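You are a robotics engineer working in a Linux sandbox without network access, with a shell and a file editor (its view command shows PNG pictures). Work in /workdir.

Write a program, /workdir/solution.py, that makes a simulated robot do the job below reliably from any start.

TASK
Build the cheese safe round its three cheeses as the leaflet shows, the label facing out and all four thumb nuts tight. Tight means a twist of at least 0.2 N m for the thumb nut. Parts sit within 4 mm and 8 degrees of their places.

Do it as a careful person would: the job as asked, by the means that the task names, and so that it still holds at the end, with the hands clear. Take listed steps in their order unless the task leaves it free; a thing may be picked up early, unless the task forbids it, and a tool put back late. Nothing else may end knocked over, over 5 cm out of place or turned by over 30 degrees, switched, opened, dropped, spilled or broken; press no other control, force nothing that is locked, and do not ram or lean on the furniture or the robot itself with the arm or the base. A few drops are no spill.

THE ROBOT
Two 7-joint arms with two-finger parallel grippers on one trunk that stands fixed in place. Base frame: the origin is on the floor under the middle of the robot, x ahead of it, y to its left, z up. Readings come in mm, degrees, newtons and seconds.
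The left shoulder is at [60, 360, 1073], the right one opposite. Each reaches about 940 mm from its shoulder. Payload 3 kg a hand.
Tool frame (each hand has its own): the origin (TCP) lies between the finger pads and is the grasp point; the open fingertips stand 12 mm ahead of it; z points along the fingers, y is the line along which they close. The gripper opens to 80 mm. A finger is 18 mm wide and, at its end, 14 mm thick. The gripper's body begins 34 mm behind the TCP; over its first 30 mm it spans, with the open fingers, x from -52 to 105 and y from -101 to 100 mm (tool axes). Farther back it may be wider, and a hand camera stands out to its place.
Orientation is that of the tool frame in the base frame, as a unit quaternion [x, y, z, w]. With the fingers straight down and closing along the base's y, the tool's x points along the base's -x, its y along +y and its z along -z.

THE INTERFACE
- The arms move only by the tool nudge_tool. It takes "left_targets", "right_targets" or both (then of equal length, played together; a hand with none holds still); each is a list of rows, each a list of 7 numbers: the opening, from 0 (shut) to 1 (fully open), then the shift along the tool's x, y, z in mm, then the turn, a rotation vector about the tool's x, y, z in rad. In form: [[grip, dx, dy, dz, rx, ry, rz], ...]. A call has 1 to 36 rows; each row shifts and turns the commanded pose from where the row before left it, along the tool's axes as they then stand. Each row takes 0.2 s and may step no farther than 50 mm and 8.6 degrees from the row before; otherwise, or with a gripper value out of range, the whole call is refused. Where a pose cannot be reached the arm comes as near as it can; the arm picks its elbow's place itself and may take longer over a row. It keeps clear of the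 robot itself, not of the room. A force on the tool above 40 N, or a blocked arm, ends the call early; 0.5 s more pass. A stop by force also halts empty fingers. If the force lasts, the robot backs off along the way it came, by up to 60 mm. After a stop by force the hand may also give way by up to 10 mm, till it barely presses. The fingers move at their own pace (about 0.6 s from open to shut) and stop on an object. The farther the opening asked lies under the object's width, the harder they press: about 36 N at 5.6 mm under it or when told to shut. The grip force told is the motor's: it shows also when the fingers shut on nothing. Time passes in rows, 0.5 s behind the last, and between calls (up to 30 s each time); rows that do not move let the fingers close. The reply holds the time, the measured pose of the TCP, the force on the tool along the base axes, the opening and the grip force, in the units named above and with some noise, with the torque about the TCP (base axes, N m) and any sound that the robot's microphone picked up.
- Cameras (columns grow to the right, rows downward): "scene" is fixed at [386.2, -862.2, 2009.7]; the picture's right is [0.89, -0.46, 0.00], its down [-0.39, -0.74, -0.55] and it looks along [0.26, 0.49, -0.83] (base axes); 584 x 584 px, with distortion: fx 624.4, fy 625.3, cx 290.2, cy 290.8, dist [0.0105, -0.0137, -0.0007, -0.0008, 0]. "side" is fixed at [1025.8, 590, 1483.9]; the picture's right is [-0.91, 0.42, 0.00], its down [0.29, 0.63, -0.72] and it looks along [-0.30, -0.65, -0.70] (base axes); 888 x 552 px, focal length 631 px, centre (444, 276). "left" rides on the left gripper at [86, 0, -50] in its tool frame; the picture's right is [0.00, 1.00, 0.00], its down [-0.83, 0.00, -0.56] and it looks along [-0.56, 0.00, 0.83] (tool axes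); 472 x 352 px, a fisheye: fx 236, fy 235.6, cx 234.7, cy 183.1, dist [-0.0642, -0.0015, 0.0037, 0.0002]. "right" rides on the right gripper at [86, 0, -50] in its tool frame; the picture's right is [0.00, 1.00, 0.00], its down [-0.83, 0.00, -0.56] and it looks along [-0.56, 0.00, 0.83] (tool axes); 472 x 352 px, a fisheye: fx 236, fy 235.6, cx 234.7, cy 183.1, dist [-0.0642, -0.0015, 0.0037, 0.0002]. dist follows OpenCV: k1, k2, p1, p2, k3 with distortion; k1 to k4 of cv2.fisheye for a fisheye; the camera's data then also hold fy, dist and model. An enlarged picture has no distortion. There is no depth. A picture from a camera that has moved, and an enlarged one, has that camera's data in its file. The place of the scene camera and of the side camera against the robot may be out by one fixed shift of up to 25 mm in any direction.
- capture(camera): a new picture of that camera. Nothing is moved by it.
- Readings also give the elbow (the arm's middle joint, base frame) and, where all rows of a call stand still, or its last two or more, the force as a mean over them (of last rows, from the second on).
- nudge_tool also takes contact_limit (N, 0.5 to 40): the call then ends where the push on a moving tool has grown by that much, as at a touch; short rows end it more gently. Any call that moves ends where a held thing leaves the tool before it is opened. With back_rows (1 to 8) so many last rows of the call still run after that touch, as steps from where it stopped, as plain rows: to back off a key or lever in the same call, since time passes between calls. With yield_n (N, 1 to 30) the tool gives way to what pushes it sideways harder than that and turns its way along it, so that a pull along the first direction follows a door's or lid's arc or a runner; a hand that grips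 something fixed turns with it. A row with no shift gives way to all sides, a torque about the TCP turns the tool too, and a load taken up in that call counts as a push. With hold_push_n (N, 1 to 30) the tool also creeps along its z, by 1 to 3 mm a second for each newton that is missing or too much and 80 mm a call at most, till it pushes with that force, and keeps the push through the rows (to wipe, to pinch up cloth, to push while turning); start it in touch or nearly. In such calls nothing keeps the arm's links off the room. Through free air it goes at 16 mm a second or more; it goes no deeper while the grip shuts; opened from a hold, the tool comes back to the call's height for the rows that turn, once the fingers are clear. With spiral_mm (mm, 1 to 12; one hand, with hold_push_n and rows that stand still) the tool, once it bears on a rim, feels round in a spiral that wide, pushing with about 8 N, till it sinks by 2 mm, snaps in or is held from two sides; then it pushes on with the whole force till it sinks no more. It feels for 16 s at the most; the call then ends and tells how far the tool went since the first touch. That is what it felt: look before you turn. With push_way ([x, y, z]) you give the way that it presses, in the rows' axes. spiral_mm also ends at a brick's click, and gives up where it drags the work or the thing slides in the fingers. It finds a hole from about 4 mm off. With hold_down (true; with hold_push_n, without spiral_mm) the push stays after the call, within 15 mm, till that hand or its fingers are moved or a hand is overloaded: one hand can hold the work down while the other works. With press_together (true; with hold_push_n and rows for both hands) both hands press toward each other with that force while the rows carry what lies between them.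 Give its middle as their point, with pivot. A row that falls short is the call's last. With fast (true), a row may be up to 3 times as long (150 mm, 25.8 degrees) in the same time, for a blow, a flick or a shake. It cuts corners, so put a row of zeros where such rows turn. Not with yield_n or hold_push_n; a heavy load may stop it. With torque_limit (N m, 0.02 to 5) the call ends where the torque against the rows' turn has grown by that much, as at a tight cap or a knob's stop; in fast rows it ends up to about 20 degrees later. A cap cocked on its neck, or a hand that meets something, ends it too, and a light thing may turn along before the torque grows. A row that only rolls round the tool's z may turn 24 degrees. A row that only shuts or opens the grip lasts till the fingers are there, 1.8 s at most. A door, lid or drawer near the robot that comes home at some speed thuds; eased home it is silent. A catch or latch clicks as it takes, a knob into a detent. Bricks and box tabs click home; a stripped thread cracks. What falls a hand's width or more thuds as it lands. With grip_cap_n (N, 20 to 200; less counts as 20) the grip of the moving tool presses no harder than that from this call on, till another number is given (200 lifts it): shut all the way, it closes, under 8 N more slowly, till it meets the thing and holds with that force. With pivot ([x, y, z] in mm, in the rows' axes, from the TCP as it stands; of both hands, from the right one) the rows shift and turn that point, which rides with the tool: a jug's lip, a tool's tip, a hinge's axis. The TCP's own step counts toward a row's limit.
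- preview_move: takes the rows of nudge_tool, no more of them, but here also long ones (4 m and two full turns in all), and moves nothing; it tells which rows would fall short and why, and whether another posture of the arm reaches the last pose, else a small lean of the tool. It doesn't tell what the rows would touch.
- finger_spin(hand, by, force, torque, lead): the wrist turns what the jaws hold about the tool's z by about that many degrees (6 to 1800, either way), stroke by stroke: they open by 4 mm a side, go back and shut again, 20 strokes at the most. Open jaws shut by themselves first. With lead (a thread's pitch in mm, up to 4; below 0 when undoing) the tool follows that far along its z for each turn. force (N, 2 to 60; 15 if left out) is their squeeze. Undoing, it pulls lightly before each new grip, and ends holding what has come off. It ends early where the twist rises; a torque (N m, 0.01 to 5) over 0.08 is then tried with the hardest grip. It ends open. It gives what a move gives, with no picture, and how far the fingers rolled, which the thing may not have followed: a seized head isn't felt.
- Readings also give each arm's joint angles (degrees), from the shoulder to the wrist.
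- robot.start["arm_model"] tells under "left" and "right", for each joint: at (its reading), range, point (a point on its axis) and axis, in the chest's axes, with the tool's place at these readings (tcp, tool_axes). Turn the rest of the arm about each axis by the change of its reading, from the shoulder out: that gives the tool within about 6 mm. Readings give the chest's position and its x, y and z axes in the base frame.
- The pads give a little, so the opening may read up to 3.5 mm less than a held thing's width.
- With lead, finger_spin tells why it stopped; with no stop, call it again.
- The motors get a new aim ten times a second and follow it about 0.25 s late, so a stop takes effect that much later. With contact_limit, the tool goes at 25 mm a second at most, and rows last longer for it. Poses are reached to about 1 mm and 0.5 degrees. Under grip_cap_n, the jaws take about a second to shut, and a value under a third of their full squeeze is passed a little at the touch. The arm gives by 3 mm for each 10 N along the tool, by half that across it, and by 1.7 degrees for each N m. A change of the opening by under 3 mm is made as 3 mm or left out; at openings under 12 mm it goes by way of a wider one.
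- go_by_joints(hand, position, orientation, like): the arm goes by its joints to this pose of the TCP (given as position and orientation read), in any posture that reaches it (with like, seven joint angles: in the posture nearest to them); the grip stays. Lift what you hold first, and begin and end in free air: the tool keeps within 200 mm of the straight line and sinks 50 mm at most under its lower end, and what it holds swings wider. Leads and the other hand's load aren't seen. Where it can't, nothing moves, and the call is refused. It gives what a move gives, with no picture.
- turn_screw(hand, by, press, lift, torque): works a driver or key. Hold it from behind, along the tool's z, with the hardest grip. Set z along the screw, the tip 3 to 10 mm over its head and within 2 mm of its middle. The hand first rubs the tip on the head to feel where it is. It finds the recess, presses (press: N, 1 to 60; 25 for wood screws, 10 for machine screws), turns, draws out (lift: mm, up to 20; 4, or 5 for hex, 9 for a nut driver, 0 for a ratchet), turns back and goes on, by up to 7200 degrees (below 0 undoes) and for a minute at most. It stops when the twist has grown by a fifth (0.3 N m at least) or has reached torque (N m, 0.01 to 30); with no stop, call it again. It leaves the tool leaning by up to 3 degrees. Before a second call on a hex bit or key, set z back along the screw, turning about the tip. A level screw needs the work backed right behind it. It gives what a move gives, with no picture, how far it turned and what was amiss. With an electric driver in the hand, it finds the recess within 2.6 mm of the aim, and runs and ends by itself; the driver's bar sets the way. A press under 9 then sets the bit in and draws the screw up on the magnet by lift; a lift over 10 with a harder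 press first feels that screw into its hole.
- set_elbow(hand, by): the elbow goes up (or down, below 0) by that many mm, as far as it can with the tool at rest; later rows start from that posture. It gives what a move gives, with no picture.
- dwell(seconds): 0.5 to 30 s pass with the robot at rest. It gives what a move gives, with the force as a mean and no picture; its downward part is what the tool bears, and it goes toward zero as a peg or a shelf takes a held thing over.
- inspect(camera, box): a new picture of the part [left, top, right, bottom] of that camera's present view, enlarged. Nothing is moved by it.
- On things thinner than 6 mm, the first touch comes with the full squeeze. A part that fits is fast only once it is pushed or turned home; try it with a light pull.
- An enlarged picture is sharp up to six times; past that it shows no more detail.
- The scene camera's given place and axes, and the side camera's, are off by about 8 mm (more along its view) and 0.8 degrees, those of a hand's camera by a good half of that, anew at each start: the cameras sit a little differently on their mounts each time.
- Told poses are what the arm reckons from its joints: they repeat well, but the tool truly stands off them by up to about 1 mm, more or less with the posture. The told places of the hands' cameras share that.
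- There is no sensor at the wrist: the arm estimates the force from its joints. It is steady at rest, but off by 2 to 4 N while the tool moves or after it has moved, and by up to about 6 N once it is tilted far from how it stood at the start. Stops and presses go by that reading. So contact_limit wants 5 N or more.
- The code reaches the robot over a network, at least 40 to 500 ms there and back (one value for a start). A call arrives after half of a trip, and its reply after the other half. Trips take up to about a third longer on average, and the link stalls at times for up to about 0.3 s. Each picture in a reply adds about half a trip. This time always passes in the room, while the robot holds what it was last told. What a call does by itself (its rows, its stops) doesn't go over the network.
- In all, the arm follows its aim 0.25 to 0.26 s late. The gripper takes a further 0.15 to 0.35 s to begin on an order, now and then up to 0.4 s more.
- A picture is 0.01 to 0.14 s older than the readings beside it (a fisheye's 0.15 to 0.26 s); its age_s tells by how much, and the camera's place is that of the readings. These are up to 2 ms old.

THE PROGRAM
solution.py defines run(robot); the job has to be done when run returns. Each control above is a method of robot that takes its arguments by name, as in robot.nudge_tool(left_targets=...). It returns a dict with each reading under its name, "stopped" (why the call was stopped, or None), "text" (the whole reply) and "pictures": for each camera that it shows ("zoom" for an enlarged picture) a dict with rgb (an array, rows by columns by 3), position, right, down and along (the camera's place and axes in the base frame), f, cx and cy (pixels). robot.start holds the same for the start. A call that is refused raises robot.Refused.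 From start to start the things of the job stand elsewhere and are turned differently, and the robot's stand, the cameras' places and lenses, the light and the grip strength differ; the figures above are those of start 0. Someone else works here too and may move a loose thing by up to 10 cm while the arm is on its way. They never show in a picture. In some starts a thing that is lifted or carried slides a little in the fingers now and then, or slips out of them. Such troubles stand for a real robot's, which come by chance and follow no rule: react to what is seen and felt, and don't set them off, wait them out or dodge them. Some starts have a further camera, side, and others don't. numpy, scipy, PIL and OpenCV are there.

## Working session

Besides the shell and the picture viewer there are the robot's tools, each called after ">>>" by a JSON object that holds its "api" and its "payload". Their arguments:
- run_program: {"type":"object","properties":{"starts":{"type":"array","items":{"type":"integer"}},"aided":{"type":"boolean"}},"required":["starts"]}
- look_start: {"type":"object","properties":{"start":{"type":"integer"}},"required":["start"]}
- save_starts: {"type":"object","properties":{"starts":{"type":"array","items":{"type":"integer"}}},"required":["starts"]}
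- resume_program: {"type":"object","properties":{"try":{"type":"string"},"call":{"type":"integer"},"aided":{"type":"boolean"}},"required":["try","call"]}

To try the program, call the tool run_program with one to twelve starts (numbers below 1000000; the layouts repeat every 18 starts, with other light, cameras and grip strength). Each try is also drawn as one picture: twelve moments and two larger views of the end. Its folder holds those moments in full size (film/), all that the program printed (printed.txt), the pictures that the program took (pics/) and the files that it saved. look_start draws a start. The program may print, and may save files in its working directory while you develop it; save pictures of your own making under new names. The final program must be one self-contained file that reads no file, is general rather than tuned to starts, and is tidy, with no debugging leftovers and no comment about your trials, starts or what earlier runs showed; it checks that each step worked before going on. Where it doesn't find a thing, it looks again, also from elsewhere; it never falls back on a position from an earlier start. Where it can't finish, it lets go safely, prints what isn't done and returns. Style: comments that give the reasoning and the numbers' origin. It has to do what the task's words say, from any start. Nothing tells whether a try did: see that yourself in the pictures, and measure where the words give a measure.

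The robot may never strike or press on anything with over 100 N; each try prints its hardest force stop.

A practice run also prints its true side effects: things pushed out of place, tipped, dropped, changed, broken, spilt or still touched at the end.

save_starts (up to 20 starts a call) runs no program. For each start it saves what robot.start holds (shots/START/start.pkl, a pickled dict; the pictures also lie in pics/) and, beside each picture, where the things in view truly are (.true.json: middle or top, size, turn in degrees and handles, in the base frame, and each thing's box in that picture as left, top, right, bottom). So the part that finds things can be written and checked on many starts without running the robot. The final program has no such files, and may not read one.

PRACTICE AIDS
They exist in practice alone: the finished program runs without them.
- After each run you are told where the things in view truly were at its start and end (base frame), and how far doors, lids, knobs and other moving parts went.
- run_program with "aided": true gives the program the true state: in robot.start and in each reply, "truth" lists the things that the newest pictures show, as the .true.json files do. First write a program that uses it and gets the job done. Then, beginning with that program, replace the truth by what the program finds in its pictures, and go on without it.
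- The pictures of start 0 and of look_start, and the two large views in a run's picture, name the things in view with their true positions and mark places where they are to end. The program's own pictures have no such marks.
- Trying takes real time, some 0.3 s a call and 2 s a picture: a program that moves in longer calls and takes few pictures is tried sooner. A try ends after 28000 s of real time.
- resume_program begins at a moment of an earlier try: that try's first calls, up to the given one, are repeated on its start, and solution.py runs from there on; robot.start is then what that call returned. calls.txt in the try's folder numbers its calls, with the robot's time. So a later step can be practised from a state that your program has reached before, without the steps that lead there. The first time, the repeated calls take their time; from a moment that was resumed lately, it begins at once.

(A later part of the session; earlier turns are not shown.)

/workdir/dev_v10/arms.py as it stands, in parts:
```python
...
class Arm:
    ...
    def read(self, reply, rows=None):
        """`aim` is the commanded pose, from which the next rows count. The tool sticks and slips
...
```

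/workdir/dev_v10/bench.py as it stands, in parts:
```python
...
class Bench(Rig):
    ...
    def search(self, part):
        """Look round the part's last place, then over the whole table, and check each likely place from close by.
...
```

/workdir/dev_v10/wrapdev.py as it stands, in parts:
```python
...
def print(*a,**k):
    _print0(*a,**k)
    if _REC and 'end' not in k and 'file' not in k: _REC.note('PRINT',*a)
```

View /workdir/runs/025_start99/film.png

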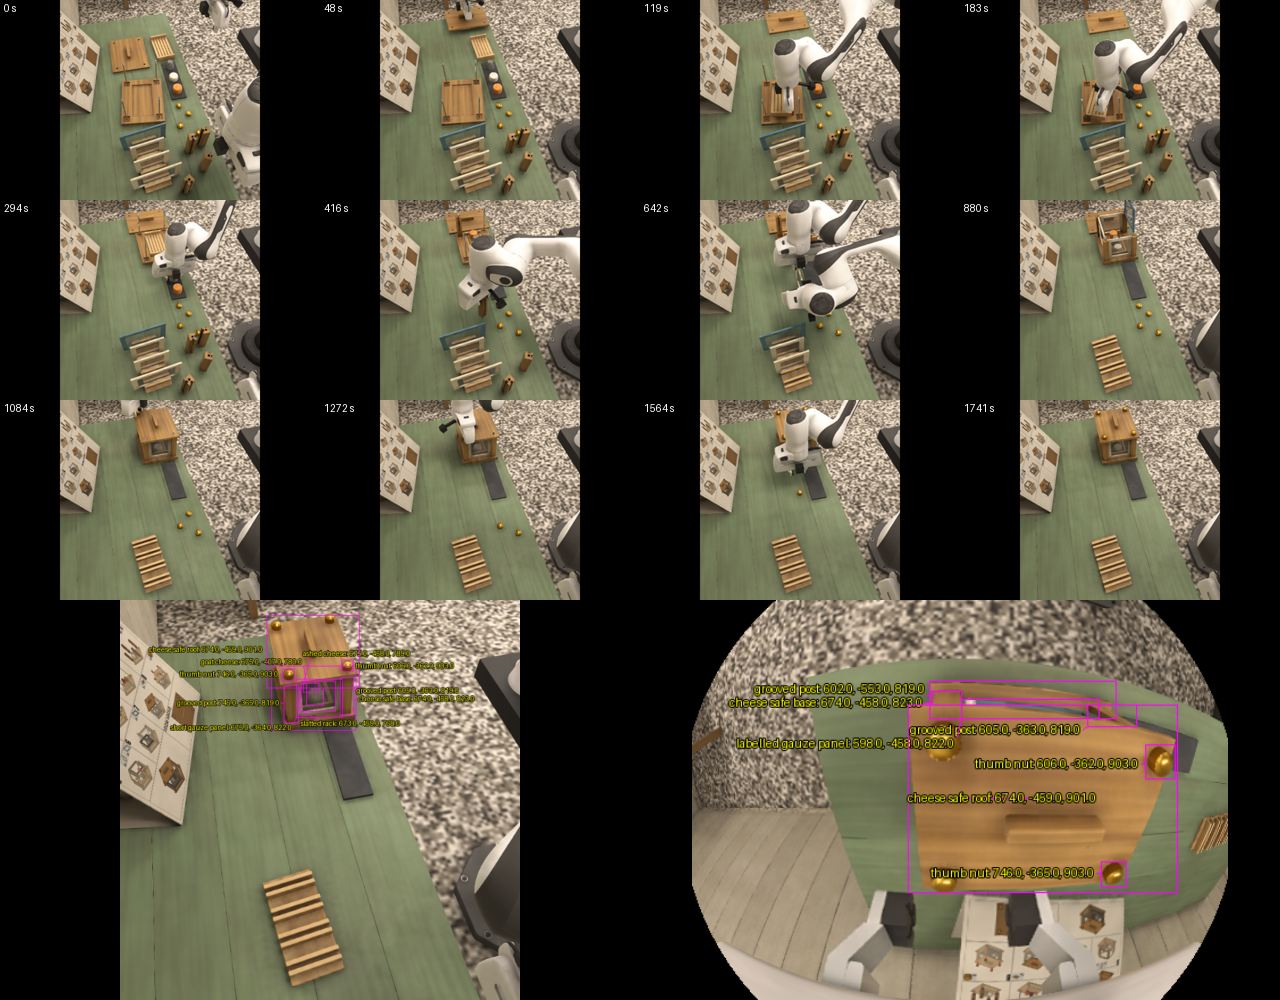

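```bash
cd /workdir && grep -n "40 N\|overload\|force" runs/025_start98/log.txt | grep -v "as much as was asked" | cut -c1-260 | head; echo; dev/lg 025_start98 11 12 170 | grep -v 'make_out wide' | sed -n 1,90p
```

```text
244:[237 411] stopped nudge_tool stopped in row 19 (right hand): the force on the tool passed its limit at 40 N (the readings are from after th

[232 386] ===== 11 post 4
[234 401] play r29 [ 624.6 -325.1 821.9 274.28 20.28 -0.03] w80.0 g0.0 F[-0.3 1.3 2.4] 
[235 403] play r8 [ 623.3 -324.8 796. 274.2 20.3 -0.01] w80.0 g0.0 F[0.6 0.5 1.6] CL7 
[236 406] STOP
[236 406] play r19 [ 623.5 -324.7 788.7 274.2 20.3 -0.01] w80.0 g0.1 F[0.2 2. 1. ] CL7 
[237 411] stopped nudge_tool stopped in row 19 (right hand): the force on the tool passed its limit at 40 N (the readings are from after th
[237 411] play r27 [ 732. -203.4 787.2 284.62 19.92 -1.5 ] w80.0 g0.0 F[-0.7 1.7 1.7] {'hold_push_n': 12, 'push_way': [-0.34689362280977254, -0.0001800392485561686, 0.937
[238 412] play r2 [ 731.6 -203.6 827. 284.59 19.95 -1.33] w80.0 g0.0 F[-0.7 0.1 1.6] 
[239 413] play l2 [ 639.4 469.6 1020. 180. 0.11 -0.23] w39.0 g0.0 F[-1.2 1.2 1.3] r2 [ 731.7 -203.3 827. 284.57 20.03 -1.26] w80.0 g0.2 F[-0.8 0.1 1.4] 
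[241 415] play r9 [ 703.9 -494.9 1010.1 315.84 0.13 0.3 ] w80.0 g0.0 F[ 0.2 0.7 -0.4] 
[243 419] play r14 [ 628.3 -487.8 1009.3 215.64 -0. -0. ] w80.0 g0.0 F[1.1 2. 0. ] 
[245 422] play r14 [ 647.2 -414.5 1010. 115.83 -0.06 0.1 ] w80.0 g0.0 F[ 0.5 0.6 -0.5] 
[247 427] play r3 [ 646.5 -414.4 952.5 115.89 -0.06 0.1 ] w80.0 g0.0 F[-0.5 1. 1.1] 
[249 430] play r14 [ 627.9 -488.6 952.7 215.75 0.22 -0.07] w80.0 g0.1 F[0.1 1. 0.5] 
[251 434] play r14 [ 704.4 -494.3 952.9 315.59 -0.04 0.11] w80.0 g0.3 F[ 0.8 1.8 -0.2] 
[252 434] make_out close base sup 0.82 middle [ 668.69 -459.07 823.38] yaw -91 tilt 0 up [ 0. -0. 1.]
[253 438] play r8 [ 777.2 -217.5 1010.5 338.57 -0.18 0.32] w80.0 g0.0 F[ 1.2 0.7 -0.6] 
[255 442] play r14 [ 705.2 -242.4 1010.9 238.15 -0.36 0.07] w80.0 g0.1 F[ 1.4 0.7 -1.1] 
[257 446] play r14 [ 692.8 -166.6 1009.4 138.31 -0.15 0.07] w80.0 g0.1 F[0.8 0.2 0. ] 
[259 449] play r4 [ 690. -167.5 894.7 138.42 -0.15 0.07] w80.0 g0.0 F[ 1.6 1.5 -1.1] 
[261 452] play r14 [ 702.1 -243.4 895.3 238.57 0.26 -0.01] w80.0 g0.1 F[1.2 0.8 0.5] 
[263 456] play r14 [ 775.4 -219. 895.4 338.44 -0.07 -0.25] w80.0 g0.0 F[ 0. -0.6 -0.6] 
[264 456] make_out close post sup 0.90 middle [ 727.4 -200.01 756.64] yaw 104 tilt 94 up [ 0.02 1. -0.07]
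[265 463] play r20 [ 675.5 -213.9 815.1 194.01 -1.65 -1.18] w39.0 g0.1 F[ 1.1 1.3 -0.1] 
[266 463] fit post sup 0.99 d [ 0.06 0.33 -0.98 -0.01 0.16 0.01] at [ 791.31 -184.12 752.66 -75.9 86.24]
[267 464] play r1 [ 676.2 -213.6 796.5 194.13 -1.24 -0.66] w39.0 g0.0 F[-0.2 0.6 -0.6] 
[268 466] play r8 [ 677.5 -213. 765.3 194.13 -0.94 -1.04] w39.0 g0.1 F[1. 1.4 0.1] CL7 
[269 467] play r1 [ 677.4 -213. 765.2 194.13 -0.94 -1.04] w25.9 g40.7 F[1.1 1.7 0.3] 
[270 468] play r2 [ 676.3 -212.8 789.4 194.13 -0.94 -1.04] w25.9 g41.2 F[ 0.6 1.1 -1.8] 
[272 471] play r6 [ 737.1 -180. 781.3 180. -3.32 0.11] w25.9 g41.3 F[ 0.6 0.9 -0.7] 
[273 471] hold post sup 0.97 d(tool) [-0.04 -0.13 -0.23 -0.01 0.28 -0.01] at [-117.27 -0.1 14.81 65.59 -65.62 -71.57]
[274 472] play r1 [ 737.4 -180. 766.1 180. -3.32 0.11] w25.9 g41.4 F[0.5 1.5 0.8] 
[275 474] play r4 [ 737.2 -180. 760.6 180. -3.32 0.11] w25.9 g41.2 F[1.6 1.1 0.3] CL7 
[276 475] play r1 [ 737.3 -180. 760.7 180. -3.32 0.11] w39.0 g0.1 F[1.5 1.1 0.7] 
[277 476] play r3 [ 733.8 -179.7 810.6 179.88 -3.09 -0.23] w39.0 g0.1 F[ 0.8 0.9 -0.1] 
[278 478] play r7 [ 752.2 -147.7 1010.2 138.67 0.12 -0.32] w79.7 g0.0 F[ 0.9 2.5 -0.3] 
[280 482] play r14 [ 764.6 -223.1 1009.9 239.08 0.1 -0.06] w79.7 g0.1 F[0.3 2.3 0. ] 
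[282 485] play r14 [ 814.8 -203.1 1009.8 338.68 0.2 0.15] w79.7 g0.0 F[ 0.8 1.3 -0.2] 
[284 489] play r4 [ 829.2 -200.2 894.7 338.57 0.09 0.13] w79.7 g0.1 F[0.7 0.8 0.6] 
[286 492] play r14 [ 762.9 -223.1 895. 238.92 -0. 0. ] w79.7 g0.0 F[0.8 0.8 0.3] 
[288 496] play r14 [ 751.9 -147.4 894.8 138.89 -0.04 0.11] w79.7 g0.0 F[ 0.4 -0.3 0.3] 
[289 496] make_out close post sup 0.95 middle [ 788.83 -180.7 752.74] yaw 90 tilt 90 up [0. 1. 0.]
[291 500] play r7 [ 721.3 -181.6 806.2 180.02 -14.93 0.12] w39.7 g0.0 F[ 1.8 1.4 -0.3] 
[292 500] fit post sup 0.98 d [ 0.09 0.06 -0.64 0.04 -0.12 0. ] at [ 854.47 -180.93 752.86 -90.24 90.09]
[293 501] play r1 [ 726.8 -180.3 787.6 179.9 -14.82 0.1 ] w39.7 g0.0 F[1. 0.3 1. ] 
[294 503] play r8 [ 735. -180.7 757.9 179.9 -14.93 0.1 ] w39.7 g0.0 F[0.1 1.1 1. ] CL7 
[295 504] play r1 [ 735. -180.6 757.9 179.88 -14.82 -0.02] w25.9 g41.4 F[-0.3 1. 1. ] 
[296 505] play r2 [ 734.6 -180.4 781.5 179.9 -14.82 0.1 ] w25.9 g41.0 F[ 0.5 0.9 -1.3] 
[301 512] play r26 [ 786.8 -206.1 879.5 298.14 75.29 1.48] w25.9 g41.4 F[-1. 0.4 2.1] 
[302 512] hold post sup 0.97 d(tool) [-0.21 -0.2 -0.41 -0.02 0.03 0.07] at [-114.4 -0.34 35.07 58.31 -58.26 -75.57]
[303 513] play r1 [ 787.2 -205.6 864.9 298.67 75.35 1.47] w25.9 g41.2 F[-1.2 0.2 3.9] 
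[304 515] play r4 [ 787.9 -206.1 859.1 301.39 75.09 -1.29] w25.9 g41.0 F[-1.9 0.7 5.4] CL7 
[305 516] play r1 [ 787.8 -206. 858.6 301.09 75.23 -0.98] w39.0 g0.0 F[-0.5 0.3 4.1] 
[306 517] play r3 [ 763.5 -164.6 871.4 301.46 75.2 -1.47] w39.0 g0.0 F[-0.7 0. 3.6] 
[308 520] play r12 [ 819.8 -232.8 1009.3 336.68 -0.02 0.11] w79.7 g0.1 F[ 1.3 1. -1.5] 
[310 524] play r14 [ 762.4 -251.3 1009.5 236.46 -0.15 0.21] w79.7 g0.1 F[ 1.8 0.7 -0.1] 
[312 528] play r14 [ 753.3 -175.6 1009.7 136.31 -0. 0. ] w79.7 g0.0 F[ 0.5 0.6 -0.8] 
[314 533] play r6 [ 632. -318.3 934.7 125.23 -0.1 -0.05] w79.7 g0.1 F[0.5 1. 0. ] 
[316 536] play r14 [ 626.1 -394. 935. 225.28 0.11 -0.04] w79.7 g0.2 F[ 0.8 0.6 -0.5] 
[318 540] play r14 [ 702.5 -388.8 934.5 324.83 -0.22 -0.07] w79.7 g0.0 F[ 0.4 0.6 -0.3] 
[319 540] make_out close post sup 0.51 middle [ 650.28 -362.76 766.62] yaw 89 tilt 90 up [-0. 1. -0.]
[320 548] play r6 [ 831.8 -230.2 934.1 336.68 0.14 -0.09] w79.7 g0.0 F[ 0.8 1.2 -0.1] 
[322 552] play r14 [ 762.2 -252.5 933.9 236.46 -0. 0. ] w79.7 g0.0 F[0.5 1.8 0.3] 
[324 555] play r14 [ 753.5 -175.7 933.7 136.57 -0.06 -0.15] w79.7 g0.1 F[-0.3 1.1 -0.4] 
[325 555] make_out close post sup 0.99 middle [ 789.3 -210.88 804.84] yaw -60 tilt 0 up [0. 0. 1.]
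[326 562] play r11 [ 788.6 -210.7 907.2 210.38 0.25 0.05] w38.4 g0.0 F[0.5 1.6 0.1] 
[327 562] fit post sup 0.99 d [-0.12 1.18 -0.15 0.06 -0.03 -0.45] at [ 790.37 -210.16 739.68 -60.04 0.06]
[328 563] play r1 [ 790.2 -210.2 886.5 209.8 -0.28 -0.16] w38.4 g0.1 F[0.5 0.4 0.4] 
[329 565] play r6 [ 790.3 -210.4 861.9 210.13 -0. 0. ] w38.4 g0.0 F[0.5 0.3 0. ] CL7 
[330 566] play r1 [ 790.3 -210.4 861.9 210.13 -0. 0. ] w25.9 g40.7 F[0.8 0.4 0.2] 
[331 567] play r2 [ 790. -210.4 885.6 210.13 0.11 -0.03] w25.9 g41.1 F[ 0.2 1. -1.8] 
[332 569] play r7 [ 780.5 -222.2 1056.5 178.97 -0.11 -0. ] w25.9 g41.2 F[ 0.5 0.7 -0.7] 
[333 569] hold post sup 0.97 d(tool) [-0.01 -0.16 -0.04 0.15 0.17 0.17] at [ 0.17 -0.49 122.17 0.03 0.21 -89.83]
[334 573] play r13 [ 600. -362.3 1042.8 178.62 -0.11 -0. ] w25.9 g40.6 F[0.5 0.8 0.1] 
[335 573] fit base sup 0.80 d [ 0.15 -0.27 0.55 -0.09 -0.01 0.15] at [ 668.41 -459.33 740.55 -91.04 0.09]
[336 574] play r2 [ 599.6 -363.2 1032.2 178.97 -0.11 -0. ] w25.9 g40.5 F[1.7 0.9 0. ] 
[337 576] play r8 [ 599.8 -362.5 1022.6 179.08 -0.11 -0. ] w25.9 g41.3 F[ 0.6 1.6 -0.7] CL6 
[338 582] play r28 [ 600.4 -362.1 887.9 179.08 -0.11 -0. ] w25.9 g40.7 F[ 0.7 1.8 -0.2] CL7 
[339 585] play r10 [ 600.3 -363.3 876.1 179.08 -0.34 -0.46] w25.9 g41.3 F[0.1 1.9 2.4] CL6 
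[340 586] play r1 [ 600.2 -363.3 875. 179.08 -0.34 -0.46] w39.0 g0.1 F[-0.8 1.2 0.4] 
[341 587] play r2 [ 600. -363.5 919.8 179.08 -0.34 -0.46] w39.0 g0.0 F[-0.2 0.6 -0.1] 
[342 587] fit post sup 0.95 d [-0.27 1.05 -1.21 0.11 0.01 0.11] at [ 601.2 -362.82 753.33 -90.93 0.12]
[343 591] play r16 [ 670. -406.8 890. 268.87 0.25 -0.4 ] w80.0 g0.0 F[ 0. 0.6 -1. ] 
[344 591] fit goat cheese sup 0.96 d [ 1.28 -0.62 -0.17 -0. 0. 0. ] at [ 668.71 -408.6 765.17 -91.04 0. ]
[345 593] play r3 [ 668.9 -459.4 850.4 268.86 -0.24 -0.25] w80.0 g0.1 F[0.2 0.8 0.6] 
[346 593] fit ashed cheese sup 0.84 d [-3.05 -0.44 0.12 0. -0. -0. ] at [ 668.02 -456.27 765.46 -91.04 0. ]
[347 594] play r3 [ 667.2 -511.1 891.1 269.03 -0. 0.16] w80.0 g0.0 F[ 0.3 1.5 -0.6] 
[348 594] fit washed cheese sup 0.82 d [ 1.26 0.2 -0.25 0.01 0.01 0. ] at [ 667.64 -512.58 765.09 -91.04 0.01]
```

```bash
cd /workdir && for s in 99 104; do echo "=== $s"; grep -B6 -A3 "isn't between" runs/025_start$s/log.txt | sed 's/{.contact_limit.: \([0-9]*\).0}/CL\1/; s/  */ /g' | cut -c1-190; done | head -90
```

```text
=== 99
[576 1182] play r15 [ 743.7 -364.1 914. 84.73 -0.25 0.23] w23.9 g17.4 F[-2.7 -1. -0.3] M[ 0. -0.38 0.04] 
[577 1187] play r15 [ 743.6 -363.8 913.7 364.59 -0. 0. ] w24.5 g18.1 F[-1.8 -0.2 0.5] M[ 0.05 -0.34 -0.2 ] {'grip_cap_n': 32} 
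[578 1191] play r15 [ 743.9 -363.9 912.8 84.73 -0.24 -0.09] w24.5 g17.5 F[-3.6 -0.1 -0.4] M[-0.19 -0.43 -0.2 ] 
[579 1196] play r15 [ 743.9 -363.9 912.8 364.59 -0.11 0.23] w24.5 g17.1 F[-2.9 -1.4 -0.7] M[ 0.01 -0.42 -0.12] {'grip_cap_n': 32} 
[580 1200] play r15 [ 744. -363.9 911.8 84.57 0.08 -0.08] w24.4 g17.7 F[-3.2 0.9 -0.2] M[-0.32 -0.31 -0.17] 
[581 1204] play r15 [ 743.7 -363.8 912.8 364.81 -0. -0.11] w24.5 g0.3 F[-1.6 0. -2.1] M[ 0.06 -0.11 -0.29] {'grip_cap_n': 32} 
[581 1204] PRINT Starting the step again: the nut isn't between the fingers.
[582 1206] play l2 [ 639.4 470. 1019.9 180. -0. 0.23] w19.4 g0.1 F[ 0.1 -1.2 -1.6] M[0.13 0.07 0.08] r2 [ 743.7 -363.7 912.8 364.93 -0. -0.11] w23.9 g17.8 F[-1.9 -1.1 -1.1] M[ 0.13 -0.16 -0.
[583 1207] play r1 [ 743.7 -363.7 912.8 364.93 0.11 -0.12] w37.9 g0.0 F[-1.8 -1.1 -1.1] M[ 0.12 -0.16 -0.28] 
[584 1210] play r10 [ 743.5 -363.6 957.6 364.93 -0. -0.11] w37.9 g0.0 F[-1. -1. -1.4] M[ 0.03 -0.08 -0.13] CL12 
--
[632 1355] play r15 [ 604.4 -553.5 913.6 66.33 -0.26 0.44] w23.9 g21.9 F[-2.9 -2.4 -0.7] M[-0.03 -0.2 0.03] 
[633 1360] play r15 [ 604.9 -553.3 914.7 344.94 0.11 0.02] w24.4 g17.9 F[-1.6 -0.5 -1. ] M[-0.06 -0.16 0.01] {'grip_cap_n': 32} 
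[634 1364] play r15 [ 604.9 -552.8 914.1 65.25 -0. 0. ] w24.4 g17.2 F[-1.9 -1.1 -1.7] M[ 0.23 -0.21 -0.23] 
[635 1369] play r15 [ 605.2 -553.2 913.7 345.29 -0.21 -0.14] w24.5 g21.2 F[-2. -0.2 -1.1] M[-0.01 -0.21 -0.17] {'grip_cap_n': 32} 
[636 1373] play r15 [ 604.8 -552.7 912.7 65.5 0.16 0.03] w24.5 g21.1 F[-1.6 0.4 -1.2] M[-0.11 -0.19 -0.17] 
[637 1378] play r15 [ 604.7 -553. 913.1 345.64 0.09 0.24] w24.5 g0.1 F[-3.2 -1.1 -2.1] M[ 0. -0.39 -0.29] {'grip_cap_n': 32} 
[637 1378] PRINT Starting the step again: the nut isn't between the fingers.
[638 1379] play l2 [ 639.5 469.9 1019.9 180. -0. 0.23] w19.4 g0.1 F[-0.8 0.5 -0.5] M[-0.02 -0.12 0.11] r2 [ 604.7 -553.1 913.1 345.75 0.09 0.24] w23.9 g21.0 F[-3.5 -0.6 -2. ] M[ 0.05 -0.41 -
[639 1381] play r1 [ 604.7 -553.1 913.1 345.75 0.09 0.24] w37.9 g0.1 F[-3.4 -0.5 -2.1] M[ 0.04 -0.4 -0.3 ] 
[640 1384] play r10 [ 605.1 -553.2 958.1 345.75 0.09 0.24] w37.9 g0.1 F[-2.6 1.3 -1.4] M[-0.28 -0.25 -0.28] CL12 
--
[647 1401] play r15 [ 604.4 -552.3 911.6 65.51 0.13 -0.22] w23.9 g17.1 F[-1.8 0.1 0. ] M[-0.05 -0.22 -0.21] 
[648 1406] play r15 [ 604.6 -552.9 912.4 345.41 0.21 0.14] w24.4 g17.1 F[-4.2 -3.8 -1.7] M[ 0.14 -0.34 -0.2 ] {'grip_cap_n': 32} 
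[649 1410] play r15 [ 604.1 -552.6 911.3 65.6 0.06 0.1 ] w24.2 g17.8 F[-2.4 -1. 0.6] M[ 0. -0.19 -0.21] 
[650 1415] play r15 [ 604.4 -552.9 911.8 345.52 0.11 0.01] w24.4 g21.5 F[-3.3 -3.8 -0.8] M[ 0.16 -0.44 -0.15] {'grip_cap_n': 32} 
[651 1419] play r15 [ 604.2 -552.5 911. 65.5 -0.06 -0.1 ] w24.4 g21.0 F[-3. 1.9 -0.9] M[-0.29 -0.34 -0.14] 
[652 1423] play r15 [ 604.7 -553. 910.8 345.52 -0.04 0.34] w24.6 g0.4 F[-3. -0.1 -0.8] M[-0.3 -0.23 -0.09] {'grip_cap_n': 32} 
[652 1423] PRINT Starting the step again: the nut isn't between the fingers.
[653 1424] play l2 [ 639.4 470. 1019.9 180. -0. 0.11] w19.4 g0.2 F[-1.8 0.5 -0.7] M[-0.01 -0.22 0.15] r2 [ 604.7 -553. 910.8 345.52 -0.04 0.34] w23.9 g21.7 F[-3.1 0.2 -0.5] M[-0.3 -0.21 -0.1
[654 1426] play r1 [ 604.8 -552.5 911. 345.52 -0.04 0.34] w37.9 g0.0 F[-2.8 0.9 -1.3] M[-0.28 -0.29 -0.08] 
[655 1429] play r10 [ 604.3 -552.3 956. 345.52 -0.04 0.34] w37.9 g0.0 F[-3.4 0.4 -2.4] M[-0.15 -0.34 -0.25] CL12 
=== 104
[432 826] play r15 [ 737.7 -561.5 914.6 68.49 -0.07 -0.51] w23.8 g23.1 F[ 4.2 -3.6 0.2] M[-0.01 0.25 -0.02] 
[433 831] play r15 [ 737.9 -561.5 914. 348.29 -0. 0. ] w24.5 g16.9 F[ 0.6 -0.6 0.7] M[-0.18 0.26 -0.08] {'grip_cap_n': 32} 
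[434 836] play r15 [ 737.9 -561.7 913.2 68.08 -0.03 -0.25] w24.5 g20.9 F[ 2.7 -2.5 1.3] M[-0.11 0.03 -0.09] 
[435 841] play r15 [ 737.9 -561.6 913.5 348.75 -0.09 -0.24] w24.5 g21.8 F[ 0.5 -0.1 0.4] M[-0.13 0.17 -0.22] {'grip_cap_n': 32} 
[436 845] play r15 [ 737.8 -561.9 912.7 68.49 0.09 -0.06] w24.5 g21.1 F[ 3.4 -2. 0.5] M[-0.16 0.21 0.02] 
[437 849] play r15 [ 738. -561.6 913.2 348.52 -0.34 -0.03] w24.5 g0.4 F[ 1.4 -0.5 0.3] M[-0.22 0.21 -0.07] {'grip_cap_n': 32} 
[437 849] PRINT Starting the step again: the nut isn't between the fingers.
[438 851] play l2 [ 639.1 470.4 1019.9 180.11 -0.23 -0.23] w19.2 g0.0 F[ 0.7 -0.6 0.8] M[0.19 0.07 0.05] r2 [ 738. -561.7 913.3 348.52 -0.34 -0.03] w23.8 g18.1 F[ 4. -1.6 0.3] M[-0.21 0.17 -
[439 852] play r1 [ 737.4 -560.8 913. 348.52 -0.34 -0.03] w37.8 g0.0 F[ 0.6 -0.2 0.3] M[-0.19 0.04 -0.08] 
[440 855] play r10 [ 737.9 -561.3 957.8 348.52 -0.34 -0.03] w37.8 g0.1 F[-0.8 -0.2 -0.1] M[-0.17 0.06 -0.08] CL12 
--
[623 1362] play r15 [ 612.4 -361. 910.7 84.73 -0.25 0.07] w23.8 g18.1 F[-0.1 -1.2 -0.1] M[-0.01 -0.11 -0.03] 
[624 1367] play r15 [ 612.2 -360.9 910.6 365.16 -0.11 0.01] w24.5 g17.2 F[ 0.5 -1.3 -0.5] M[ 0.1 -0.07 -0.1 ] {'grip_cap_n': 32} 
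[625 1371] play r15 [ 612.4 -361.2 909.7 85.22 -0. 0. ] w24.1 g20.9 F[ 0.2 -1.3 0.8] M[ 0.01 -0.01 -0.04] 
[626 1375] play r15 [ 612.7 -360.9 910.2 364.82 -0.1 0.23] w24.5 g16.8 F[-1. -0.5 1.1] M[-0.09 -0.04 -0.09] {'grip_cap_n': 32} 
[627 1379] play r15 [ 612.4 -360.7 909.3 84.89 0.08 -0.08] w24.5 g21.5 F[ 0.3 -0.8 -0.8] M[-0.17 0. -0.07] 
[628 1384] play r15 [ 612.7 -360.8 909.2 365.04 -0.11 0.12] w24.5 g0.2 F[ 0.2 -1. 0.4] M[-0.07 0. -0.03] {'grip_cap_n': 32} 
[628 1384] PRINT Starting the step again: the nut isn't between the fingers.
[629 1386] play l2 [ 639.1 470.6 1020.1 180.11 -0.23 -0.23] w19.2 g0.1 F[1.2 2. 0.6] M[-0.2 0.19 0.14] r2 [ 612.7 -360.8 909.2 365.04 -0.11 0.12] w23.8 g17.5 F[ 0.4 -0.2 0.6] M[-0.1 -0.01 -0
[630 1388] play r1 [ 612.7 -360.8 910.2 365.04 -0.11 0.12] w37.8 g0.0 F[-0.5 -1.4 0.4] M[ 0.04 -0.09 -0.1 ] 
[631 1391] play r10 [ 612.6 -360.9 954.6 365.04 -0.11 0.12] w37.8 g0.1 F[ 0.4 -2.1 0.9] M[ 0.09 -0.09 -0.09] CL12 
```

```bash
cd /workdir && cat dev/arms.py
```

```text
# ----------------------------------------------------------------------------
# The arms
# ----------------------------------------------------------------------------

class Mishap(Exception):
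    """Something did not go as planned; the step looks again and starts over."""


def tool_pose(x, y, z, yaw, tilt=0.0, lean=0.0):
    """Fingers down with the camera's side heading to `yaw`, then tilted about
    the tool's y and leaned about its x. These six numbers are a 'stance'."""
    return placed(x, y, z, yaw) @ turn("x", 180) @ turn("y", tilt) @ turn("x", lean)


class Arm:
    def __init__(self, name, start):
        self.name, self.side = name, 1 if name == "left" else -1
        self.shoulder = np.array([60.0, 360.0 * self.side, 1073.0])
        # Out of the other arm's way, and 600 mm from the shoulder: at about 520 the upper arm stands upright,
        # where the first and third joints lose their hold on each other.
        self.rest = tool_pose(640, 470, 1020, 180) if name == "left" else tool_pose(630, -540, 1020, 180)
        self.held = self.grip = None
        self.bound_for, self.misses = self.rest, []     # its latest goal, and those after which something went wrong
        self.opening = 80.0         # as asked; `width` is as measured
        self.read(start)
        self.camera = Camera(name, start["pictures"][name], self.pose)

    def read(self, reply, rows=None):
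        """`aim` is the commanded pose, from which the next rows count. The tool sticks and slips
        about it by 0.4 mm at random, so after rows that ran through, a reading corrects it only in part."""
        axes = Rotation.from_quat(reply[self.name + "_orientation"]).as_matrix()
        self.pose = frame(reply[self.name + "_position"], axes)
        self.width = reply[self.name + "_gripper_width"]
        self.squeeze = reply[self.name + "_grip_force"]
        self.force = np.array(reply[self.name + "_contact_force"])
        self.moment = np.array(reply[self.name + "_moment"])
        self.joints = reply[self.name + "_joint angles"]
        if rows is None:
            self.aim = self.pose
        else:
            for row in rows:
                self.aim = self.aim @ from_step(np.array(row[1:]))
            self.aim = between(self.aim, self.pose, 0.6 if np.abs(self.force).max() < 4 else 0.0)

    @property
    def span(self):
        """How far apart the fingers are, or are about to be."""
        return self.grip.width if self.held else self.opening

    def pinches(self, grip):
        """Is something of the grip's width between the fingers? The pads give by up to 3.5 mm."""
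        return grip.width - 4.5 < self.width < grip.width + 2.5 and self.squeeze > 2

    def easy_yaw(self, place):
        """The middle of the 310 degrees that the wrist can turn through there."""
        x, y = np.moveaxis(np.asarray(place)[..., :2] - self.shoulder[:2], -1, 0)
        return 180 + np.degrees(np.arctan2(y, x)) - 45 * self.side

    def twist(self, pose):
        return wrap(yaw_of(pose) - self.easy_yaw(pose[:3, 3]))

    def stance(self, pose):
        _, pitch, roll = Rotation.from_matrix(pose[:3, :3]).as_euler("ZYX", degrees=True)
        return np.r_[pose[:3, 3], self.easy_yaw(pose[:3, 3]) + self.twist(pose), -pitch, wrap(roll - 180)]

    def spare_reach(self, places, fingers=-UP):
        """From the arm model: the wrist's middle lies 207 mm behind the TCP and
        88 mm aside, and stays within 719 mm of the shoulder."""
        wrist = places - 207 * fingers - self.shoulder
        return 719 - np.hypot((wrist * fingers).sum(-1), np.linalg.norm(np.cross(wrist, fingers), axis=-1) - 88)

    def reaches(self, pose, spare=8.0):
        return self.spare_reach(pose[:3, 3], pose[:3, 2]) >= spare and abs(self.twist(pose)) < 145

    def forearm(self, places, fingers):
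        """Points within 50 mm of which the wrist and the forearm lie, as low as
        a stretched arm has them. The wrist's motor stands out sideways by 130 mm."""
        flange = places - 207 * fingers
        side = unit(np.cross(fingers, self.shoulder - flange))
        wrist = flange + 88 * np.cross(side, fingers)
        back = unit(self.shoulder - wrist)
        return np.array([wrist + along * back + aside * side for along in (0, 70) for aside in (-80, 0, 80)])

    def bend(self, places, fingers):
        """By how many degrees the fingers stay steeper than the forearm, with the elbow upright; a turn to the side
        counts for a third. In line with the forearm, the wrist flips over. From the arm model: the upper arm is
        327 long, the forearm 393, and its axis dips 12 degrees more than its chord."""
        outward = unit((places - self.shoulder) * (1, 1, 0))
        ahead, aside = (fingers * outward).sum(-1), np.cross(fingers, outward)[..., 2]
        span = np.clip(719 - self.spare_reach(places, fingers), 300, 719)
        drop = self.shoulder[2] - places[..., 2] + 207 * fingers[..., 2] + 88 * ahead
        dip = np.arcsin(drop / span) + np.arccos((span ** 2 + 393 ** 2 - 327 ** 2) / (2 * 393 * span)) + np.radians(12)
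        return np.degrees(-ahead * np.sin(dip) - fingers[..., 2] * np.cos(dip) + np.abs(aside) / 3)

    def want_of_bend(self, pose):
        return max(25 - self.bend(pose[:3, 3], pose[:3, 2]), 0)

    def misses_at(self, pose):
        return sum(distance < 25 and angle < 20 for distance, angle in (gap(pose, miss) for miss in self.misses))

    def is_at_ease(self, pose):
        """Neither nearly stretched nor near the upright."""
        return self.reaches(pose, 15) and np.linalg.norm((pose[:3, 3] - self.shoulder)[:2]) > 575

    def within_reach(self, pose, spare=4.0):
        """The pose, drawn level towards the shoulder as far as need be."""
        inward = (self.shoulder - pose[:3, 3]) * (1, 1, 0)
        poses = (frame(share * inward) @ pose for share in np.arange(0, 0.6, 0.004))
        return next((p for p in poses if self.spare_reach(p[:3, 3], p[:3, 2]) >= spare), pose)

    def climb(self, pose, height):
        """Poses from this one up to a height, straight up as far as the arm is long enough."""
        rise = max(height - pose[2, 3], 0)
        return [pose] + [self.within_reach(shift(z=z) @ pose) for z in np.linspace(0, rise, int(rise / 44 + 1.99))[1:]]

    def route(self, poses, step, degrees=8.0):
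        """Poses through the given ones, no more than a step apart. With a tilted hand, yaw and lean add up."""
        route, stance = [poses[0]], self.stance(poses[0])
        for pose in poses[1:]:
            way = self.stance(pose) - stance
            angle = np.hypot(abs(way[3]) + abs(way[5]), way[4])
            count = int(np.ceil(max(np.linalg.norm(way[:3]) / step, angle / degrees, 1e-6)))
            route += [tool_pose(*(stance + way * (i + 1) / count)) for i in range(count)]
            stance = stance + way
        return route

    def rows(self, poses, step, degrees=8.0):
        return self.rows_along(self.route([self.aim, *poses], step, degrees))

    def rows_along(self, route):
        return [[self.opening / 80, *map(float, to_step(inverse(a) @ b))] for a, b in zip(route, route[1:])]

    def still(self, count):
        return [[self.opening / 80] + [0.0] * 6] * count

    def roll(self, degrees, step=23.9):
        """Rows that only roll about the fingers, clockwise from above; they may be 24 degrees long."""
        count = max(1, int(np.ceil(abs(degrees) / step)))
        return [[self.opening / 80] + [0.0] * 5 + [float(np.radians(degrees / count))]] * count


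class Rig:
    """Moves and pictures; keeps the arms' readings up to date."""

    def __init__(self, robot):
        self.robot = robot
        self.left, self.right = self.arms = Arm("left", robot.start), Arm("right", robot.start)
        self.has_knocked = False

    def play(self, rows, **options):
        """Play {arm: rows} together. Returns why they were stopped, if they were."""
        count = max(map(len, rows.values()))
        for first in range(0, count, 36):
            now = {arm: (own + arm.still(count - len(own)))[first:first + 36] for arm, own in rows.items()}
            try:
                reply = self.robot.nudge_tool(**{arm.name + "_targets": own for arm, own in now.items()}, **options)
            except self.robot.Refused as refusal:
                raise Mishap(f"a move was refused ({refusal})") from refusal
            stopped = reply["stopped"] or next((key for key in reply if "out of reach" in key), None)
            for arm, own in now.items():
                arm.read(reply, None if stopped else own)
            if stopped:
                self.has_knocked |= "passed its limit" in stopped or "blocked" in stopped
                return stopped
        return None

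    def move(self, routes, step=45.0, settle=0):
        """Move {arm: poses} through free air, a load at 150 mm/s at most, and rest for `settle` rows."""
        stopped = self.play({arm: arm.rows(poses, min(step, 30) if arm.held else step) + arm.still(settle)
                             for arm, poses in routes.items()})
        if stopped:
            raise Mishap(stopped)
        for arm, poses in routes.items():
            if arm.held and not arm.pinches(arm.grip):
                raise Mishap(f"the {arm.held.kind} has left the fingers")
            distance, angle = gap(arm.pose, poses[-1])
            if distance > 6 or angle > 3:
                raise Mishap(f"the {arm.name} arm ended {distance:.0f} mm and {angle:.0f} degrees off its aim")

    def can_follow(self, arm, poses):
        route = arm.route([arm.aim, *poses], 45)
        route = [route[i] for i in np.linspace(0, len(route) - 1, min(len(route), 36)).astype(int)]
        reply = self.robot.preview_move(**{arm.name + "_targets": arm.rows_along(route)})
        return arm.name + " hand would fall short" not in reply

    def go_by_joints(self, arm, goals, posture):
        """To the first of these poses that the robot doesn't refuse."""
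        for goal in goals:
            with suppress(self.robot.Refused):
                return arm.read(self.robot.go_by_joints(
                    hand=arm.name, position=goal[:3, 3].tolist(), like=posture,
                    orientation=Rotation.from_matrix(goal[:3, :3]).as_quat().tolist()))
        print(f"The {arm.name} arm keeps its posture.")

    def picture(self, arm):
        picture = self.robot.capture(camera=arm.name)["pictures"][arm.name]
        return View(picture, arm.camera, arm.width)

    def enlarged(self, arm, points, margin=6.0):
        """An enlarged picture round these points and `margin` mm more, or None if they are out of view."""
        lens = arm.camera.lens
        seen = apply(inverse(arm.pose @ arm.camera.mount), points)
        seen = seen[seen[:, 2] > np.cos(np.radians(52)) * np.linalg.norm(seen, axis=1)]
        if not len(seen):
            return None
        pixels = to_pixels(lens, seen)
        border = margin * lens["f"] / np.linalg.norm(seen, axis=1)[:, None]
        low, high = (pixels - border).min(0), (pixels + border).max(0)
        # Six times is the most that shows more detail: a box of 472 / 6 pixels.
        half = np.maximum((high - low) / 2, 39)
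        size = np.array([472, 352])
        box = np.r_[np.maximum((low + high) / 2 - half, 0), np.minimum((low + high) / 2 + half, size)]
        if (box[2:] - box[:2]).min() < 20:
            return None
        picture = self.robot.inspect(camera=arm.name, box=[int(b) for b in box])["pictures"]["zoom"]
        return View(picture, arm.camera, arm.width)
```

```bash
cd /workdir && dev/lg 025_start98 9 10 170 | grep -v 'make_out wide' | sed -n 1,60p; grep -n "^\[237" runs/025_start98/log.txt | cut -c1-600; ls runs/025_start98/film runs/025_start98/ov | head -60 | tr '\n' ' '
```

```text
[140 211] ===== 9 post 2
[141 217] play r24 [632.5 183.5 907.7 249.64 0.22 -0.29] w39.0 g0.0 F[ 1.7 1.9 -0.7] 
[142 217] fit post sup 0.96 d [-0.37 0.05 -0.24 -0.01 -0.06 -3.56] at [632.6 183.68 739.62 65.82 0.06]
[143 218] play r1 [633.1 183.8 888.7 245.92 -0.41 -0.01] w39.0 g0.0 F[ 1. 0.2 -0.3] 
[144 220] play r7 [632.6 183.6 861.3 245.92 -0.13 0.22] w39.0 g0.1 F[0.1 0.5 0.6] CL7 
[145 221] play r1 [632.6 183.6 861. 245.92 0.28 0.23] w25.9 g40.9 F[ 1.2 0.8 -0.2] 
[146 222] play r2 [632.5 183. 884.9 245.92 0.28 0.23] w25.9 g41.4 F[ 1.9 1.5 -1.1] 
[147 230] stopped nudge_tool stopped in row 36 (right hand): the held thing left the tool; the commanded pose is now the measured one
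[147 230] play r40 [ 740.3 -338. 1044.8 358.85 0.11 0.34] w0.0 g32.3 F[ 0.8 1.4 -1. ] thud
[147 230] PRINT Starting the step again: stopped in row 36 (right hand): the held thing left the tool; the commanded pose is now the measured one.
[148 231] play l2 [ 639.9 470. 1019.6 180.34 -0.11 0.11] w80.0 g0.0 F[-1.2 -0.5 1.5] r2 [ 740.2 -337.9 1044.7 358.85 0.11 0.34] w0.0 g31.3 F[ 1. 1.4 -1.2] 
[149 232] play r1 [ 740.2 -337.9 1044.7 358.85 0.11 0.34] w39.0 g0.1 F[ 1. 1.3 -1.1] 
[150 235] play r10 [ 739.8 -338. 1089.4 358.85 0.11 0.34] w39.0 g0.0 F[ 0.5 0.8 -1.9] CL12 
[151 237] play r6 [ 782.1 -365.2 1049.7 327.01 -0.15 -0.28] w80.0 g0.1 F[-0.1 0.6 -0.1] 
[153 240] play r14 [ 705.7 -374.3 1049.9 226.67 -0.21 0.09] w80.0 g0.2 F[ 1.6 1.1 -0.8] 
[155 244] play r14 [ 709.6 -296.9 1050.3 126.77 -0.26 -0. ] w80.0 g0.1 F[ 1. 1.1 -0.4] 
[157 250] play r8 [ 592.3 -282.4 915.2 129.33 0.46 -0.16] w80.0 g0.1 F[0.9 1. 0.1] 
[159 254] play r16 [ 589.9 -359.3 915. 229.03 0.15 0.06] w80.0 g0.0 F[ 0.6 0.5 -0.2] 
[161 258] play r17 [ 665.2 -347.4 1034.7 328.79 0.06 -0.22] w80.0 g0.0 F[-0.1 0.6 -0.3] 
[162 258] make_out close post sup 0.94 middle [ 623.51 -321.12 760.81] yaw 94 tilt 90 up [0. 1. 0.]
[163 266] play l11 [626.8 240.5 907.1 103.65 -0.18 -0.14] w39.0 g0.0 F[-0.7 0.3 -0.2] r20 [ 629.9 -540.3 1019.6 179.77 -0.34 -0.12] w80.0 g0.1 F[ 1. 1.2 -1. ] 
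[164 266] fit post sup 0.97 d [ 0.47 0.5 -0.22 0.04 0.02 -2.14] at [627.55 241.19 739.52 11.52 0.04]
[165 268] play l1 [627.4 241.6 886.7 101.28 0.1 0.23] w39.0 g0.0 F[-1.1 0.5 0.5] 
[166 270] play l7 [627.5 240.6 861.5 101.28 0.1 0.23] w39.0 g0.0 F[-1.7 0.5 4. ] CL7 
[167 271] play l1 [627.5 240.6 861.6 101.28 0.1 0.23] w25.9 g41.4 F[-1.8 0.4 3.9] 
[168 272] play l2 [627.4 240.7 885.1 101.28 0.1 0.23] w25.9 g41.0 F[-0.9 -1.6 -1.3] 
[170 276] play l14 [741.2 20.1 882.7 120.41 -0.14 -0.21] w25.9 g41.0 F[-0.7 1.1 0.8] 
[171 276] hold post sup 0.93 d(tool) [-0.42 0.4 -0.14 0.04 0.04 0.1 ] at [ 0.01 0.31 121.94 0.01 -0.05 90.11]
[172 277] play l1 [740. 19.3 868.1 119.9 0.11 -0.2 ] w25.9 g41.4 F[-0.5 0.8 0. ] 
[173 278] play l5 [740.6 20. 861.3 119.9 0.06 -0.1 ] w25.9 g40.9 F[-0.7 -0.2 2.1] CL7 
[174 280] play l1 [740.3 20.1 860.9 120.41 0.06 -0.1 ] w39.0 g0.1 F[ 0.4 -0.8 1.7] 
[175 281] play l2 [740.2 20.7 906.1 120.41 -0.04 -0.16] w39.0 g0.1 F[-0.2 -1.2 1.3] 
[176 281] fit post sup 0.98 d [ 1.56 0.25 -0.49 0. 0.03 -0.15] at [741.23 20.99 739.51 29.85 0.03]
[177 285] play l12 [ 641.4 470.2 1019. 179.77 0.34 0. ] w39.0 g0.0 F[-0.1 0.5 -1.4] 
[178 288] play r14 [739.5 22.3 906.1 210.27 0.33 -0.09] w39.4 g0.0 F[ 0.9 0.7 -1.3] 
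[179 288] fit post sup 0.99 d [ 0.15 0.32 0.3 -0. -0.03 0.18] at [741.19 21.35 739.81 30.04 0.03]
[180 289] play r1 [741. 21.4 886.9 210.27 -0.08 0.14] w39.4 g0.0 F[ 1. -0.2 -0.2] 
[181 291] play r7 [741.2 21.3 861.2 210.27 -0.08 0.14] w39.4 g0.1 F[ 0.7 0.7 -0.3] CL7 
[182 293] play r1 [741.2 21.4 861.1 209.66 -0.08 0.14] w25.9 g41.2 F[0.3 1.4 0.5] 
[183 294] play r2 [740.8 21.3 885.7 209.55 -0.08 0.14] w25.9 g41.1 F[ 1.4 1.2 -1.8] 
[184 302] play r36 [ 741.4 -365.6 1053. 358.97 -0.11 -0. ] w25.9 g40.8 F[ 1. 1.4 -0.8] 
[185 302] hold post sup 0.92 d(tool) [-0.38 -0.19 -0.07 0.05 0.08 0.14] at [ -0.02 -0.29 121.22 -0.2 0.07 -179.88]
[186 303] play r2 [ 741.5 -365.6 1040.9 359.43 -0.11 -0. ] w25.9 g41.1 F[ 1.8 1.5 -1.2] 
[187 303] fit base sup 0.89 d [ 0.22 -0.27 0.64 0.11 0.03 -0.07] at [ 668.65 -459.06 740.64 -91.07 0.11]
[188 305] play r2 [ 740.9 -366.2 1030.4 358.97 -0.11 -0. ] w25.9 g40.4 F[ 0.9 0. -1.1] 
[189 307] play r7 [ 740.9 -365.2 1021.3 358.97 -0.11 -0. ] w25.9 g41.0 F[ 0.6 1.4 -0.3] CL6 
[190 313] play r28 [ 739.8 -364.7 886.8 358.97 -0.11 -0. ] w25.9 g40.9 F[1.2 1.5 0. ] CL7 
[191 315] play r10 [ 740.7 -365.1 875.1 358.97 -0.11 -0. ] w25.9 g40.8 F[0. 0.4 3.3] CL6 
[192 316] play r1 [ 740.8 -365.3 874.1 359.54 -0.11 -0. ] w39.0 g0.1 F[1.4 1. 0.7] 
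[193 318] play r3 [ 741.6 -366.1 919. 359.54 -0.11 -0. ] w39.0 g0.1 F[ 1.4 0.6 -1.2] 
[194 318] fit post sup 0.94 d [ 1.64 0.01 -1.46 -0.04 -0.51 0.25] at [ 738.77 -365.36 753.18 179.19 0.51]
[195 322] play r15 [ 669.2 -406.7 890.5 268.7 0. -0.16] w79.7 g0.1 F[ 1.2 0.7 -0.6] 
[196 322] fit goat cheese sup 1.00 d [ 1.54 -1. -0.15 -0. 0. -0. ] at [ 668.59 -408.59 765.29 -91.07 0. ]
[197 323] play r3 [ 668.8 -459.5 850.3 268.87 -0.08 -0.08] w79.7 g0.1 F[-0.1 1.3 0.1] 
[198 323] fit ashed cheese sup 0.93 d [-2.01 -0.57 0.07 0. 0. -0. ] at [ 668.12 -457.03 765.51 -91.07 0. ]
[199 324] play r3 [ 667.7 -510.7 890.8 268.79 -0.24 -0.08] w79.7 g0.1 F[ 0.7 1.5 -0.3] 
[200 324] fit washed cheese sup 0.87 d [ 0.56 0.02 -0.21 0. 0.01 0. ] at [ 667.69 -511.6 765.23 -91.07 0.01]
244:[237 411] stopped nudge_tool stopped in row 19 (right hand): the force on the tool passed its limit at 40 N (the readings are from after th
245:[237 411] play r27 [ 732.   -203.4   787.2   284.62   19.92   -1.5 ] w80.0 g0.0 F[-0.7  1.7  1.7] M[-0.12 -0.04 -0.18] {'hold_push_n': 12, 'push_way': [-0.34689362280977254, -0.0001800392485561686, 0.9379044631729718]} 
runs/025_start98/film: 00_0s.png 01_41s.png 02_92s.png 03_138s.png 04_206s.png 05_322s.png 06_452s.png 07_701s.png 08_823s.png 09_967s.png 10_1190s.png 11_1376s.png  runs/025_start98/ov: 0023_roof.jpg 0030_hold_roof.jpg 0035_roof.jpg 0037_base.jpg 0044_base.jpg 0046_rack.jpg 0052_hold_rack.jpg 0053_base.jpg 0055_hold_rack.jpg 0056_base.jpg 0059_hold_rack.jpg 0061_hold_rack.jpg 0064_hold_rack.jpg 0067_rack.jpg 0069_rack.jpg 0077_base.jpg 0079_goat.jpg 0085_hold_goat.jpg 0086_base.jpg 0088_hold_goat.jpg 0089_base.jpg 0094_goat.jpg 0096_ashed.jpg 0102_hold_ashed.jpg 0103_base.jpg 0108_ashed.jpg 0110_washed.jpg 0116_hold_washed.jpg 0117_base.jpg 0122_washed.jpg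 0124_post.jpg 0131_hold_post.jpg 0133_base.jpg 0140_post.jpg 0142_post.jpg 0162_found_post.jpg 0164_post.jpg 0171_hold_post.jpg 0176_post.jpg 0179_post.jpg 0185_hold_post.jpg 0187_base.jpg 0194_post.jpg 0196_goat.jpg 0198_ashed.jpg 
```

```bash
cd /workdir && cat > /tmp/tw.py <<'EOF'
import re,sys,glob,numpy as np
for d in sorted(glob.glob('/workdir/runs/025_start*'),key=lambda s:int(s.split('start')[1])):
    L=open(d+'/log.txt').read().split('\n'); out=[]; cur=None; gs=[]
    rows=[]
    for l in L:
        if '=====' in l and 'nut' in l: cur=[]; out.append(cur); rows=[]; continue
        if cur is None: continue
        m=re.search(r'play r(\d+) .* w([\d.]+) g([\d.]+) .*M\[([^\]]*)\]',l)
        if not m: continue
        r=(int(m[1]),float(m[2]),float(m[3]),float(m[4].split()[2]))
        if rows and rows[-1][0] in (5,6) and rows[-1][2]>20 and r[0]==1 and r[1]>30 and r[1]<34: cur.append(rows[-1][3]-r[3]); gs.append(rows[-1][2])
        rows.append(r)
    print(d[-3:],'g%.0f'%np.median(gs),' | '.join(' '.join('%.0f'%(100*v) for v in c) for c in out))
EOF
python3 /tmp/tw.py
```

```text
t95 g26 0 25 | 14 -1 5 9 13 4 5 6 20 | 12 -8 -8 19 21 | 13 14 -5 10 17 20
t96 g24 16 2 9 -2 21 | 14 11 4 -13 -10 19 9 14 24 | 21 | 17 -2 -1 17 17 13 8 -8 27
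t97 g28 -6 28 | 7 4 -15 12 21 | -9 -10 20 | -11 19 16 0 12 -7 10 26
t98 g29 42 | 10 45 | -18 23 | 26
t99 g31 5 16 -10 17 26 | 50 | -13 26 | 4 4 -6 37
100 g24 16 12 9 -3 -10 19 14 12 37 | 10 27 | 5 10 3 -7 2 -2 20 1 6 17 18 -4 1 10 7 7 4 34 | -3 23
101 g26 10 30 | 5 19 14 15 -2 -5 28 | -6 -10 30 | -18 1 20
102 g29 5 38 | 15 3 25 | -15 25 | 10 25
103 g25 10 23 | 32 | 1 10 20 | 30
104 g31 -4 7 21 | 12 6 6 41 | 4 -4 -18 4 36 | 29
105 g35 -4 26 | 10 32 | 23 | -14 14 40
106 g30 13 6 6 36 | 0 -6 26 | 4 20 | 7 6 5 1 35
```

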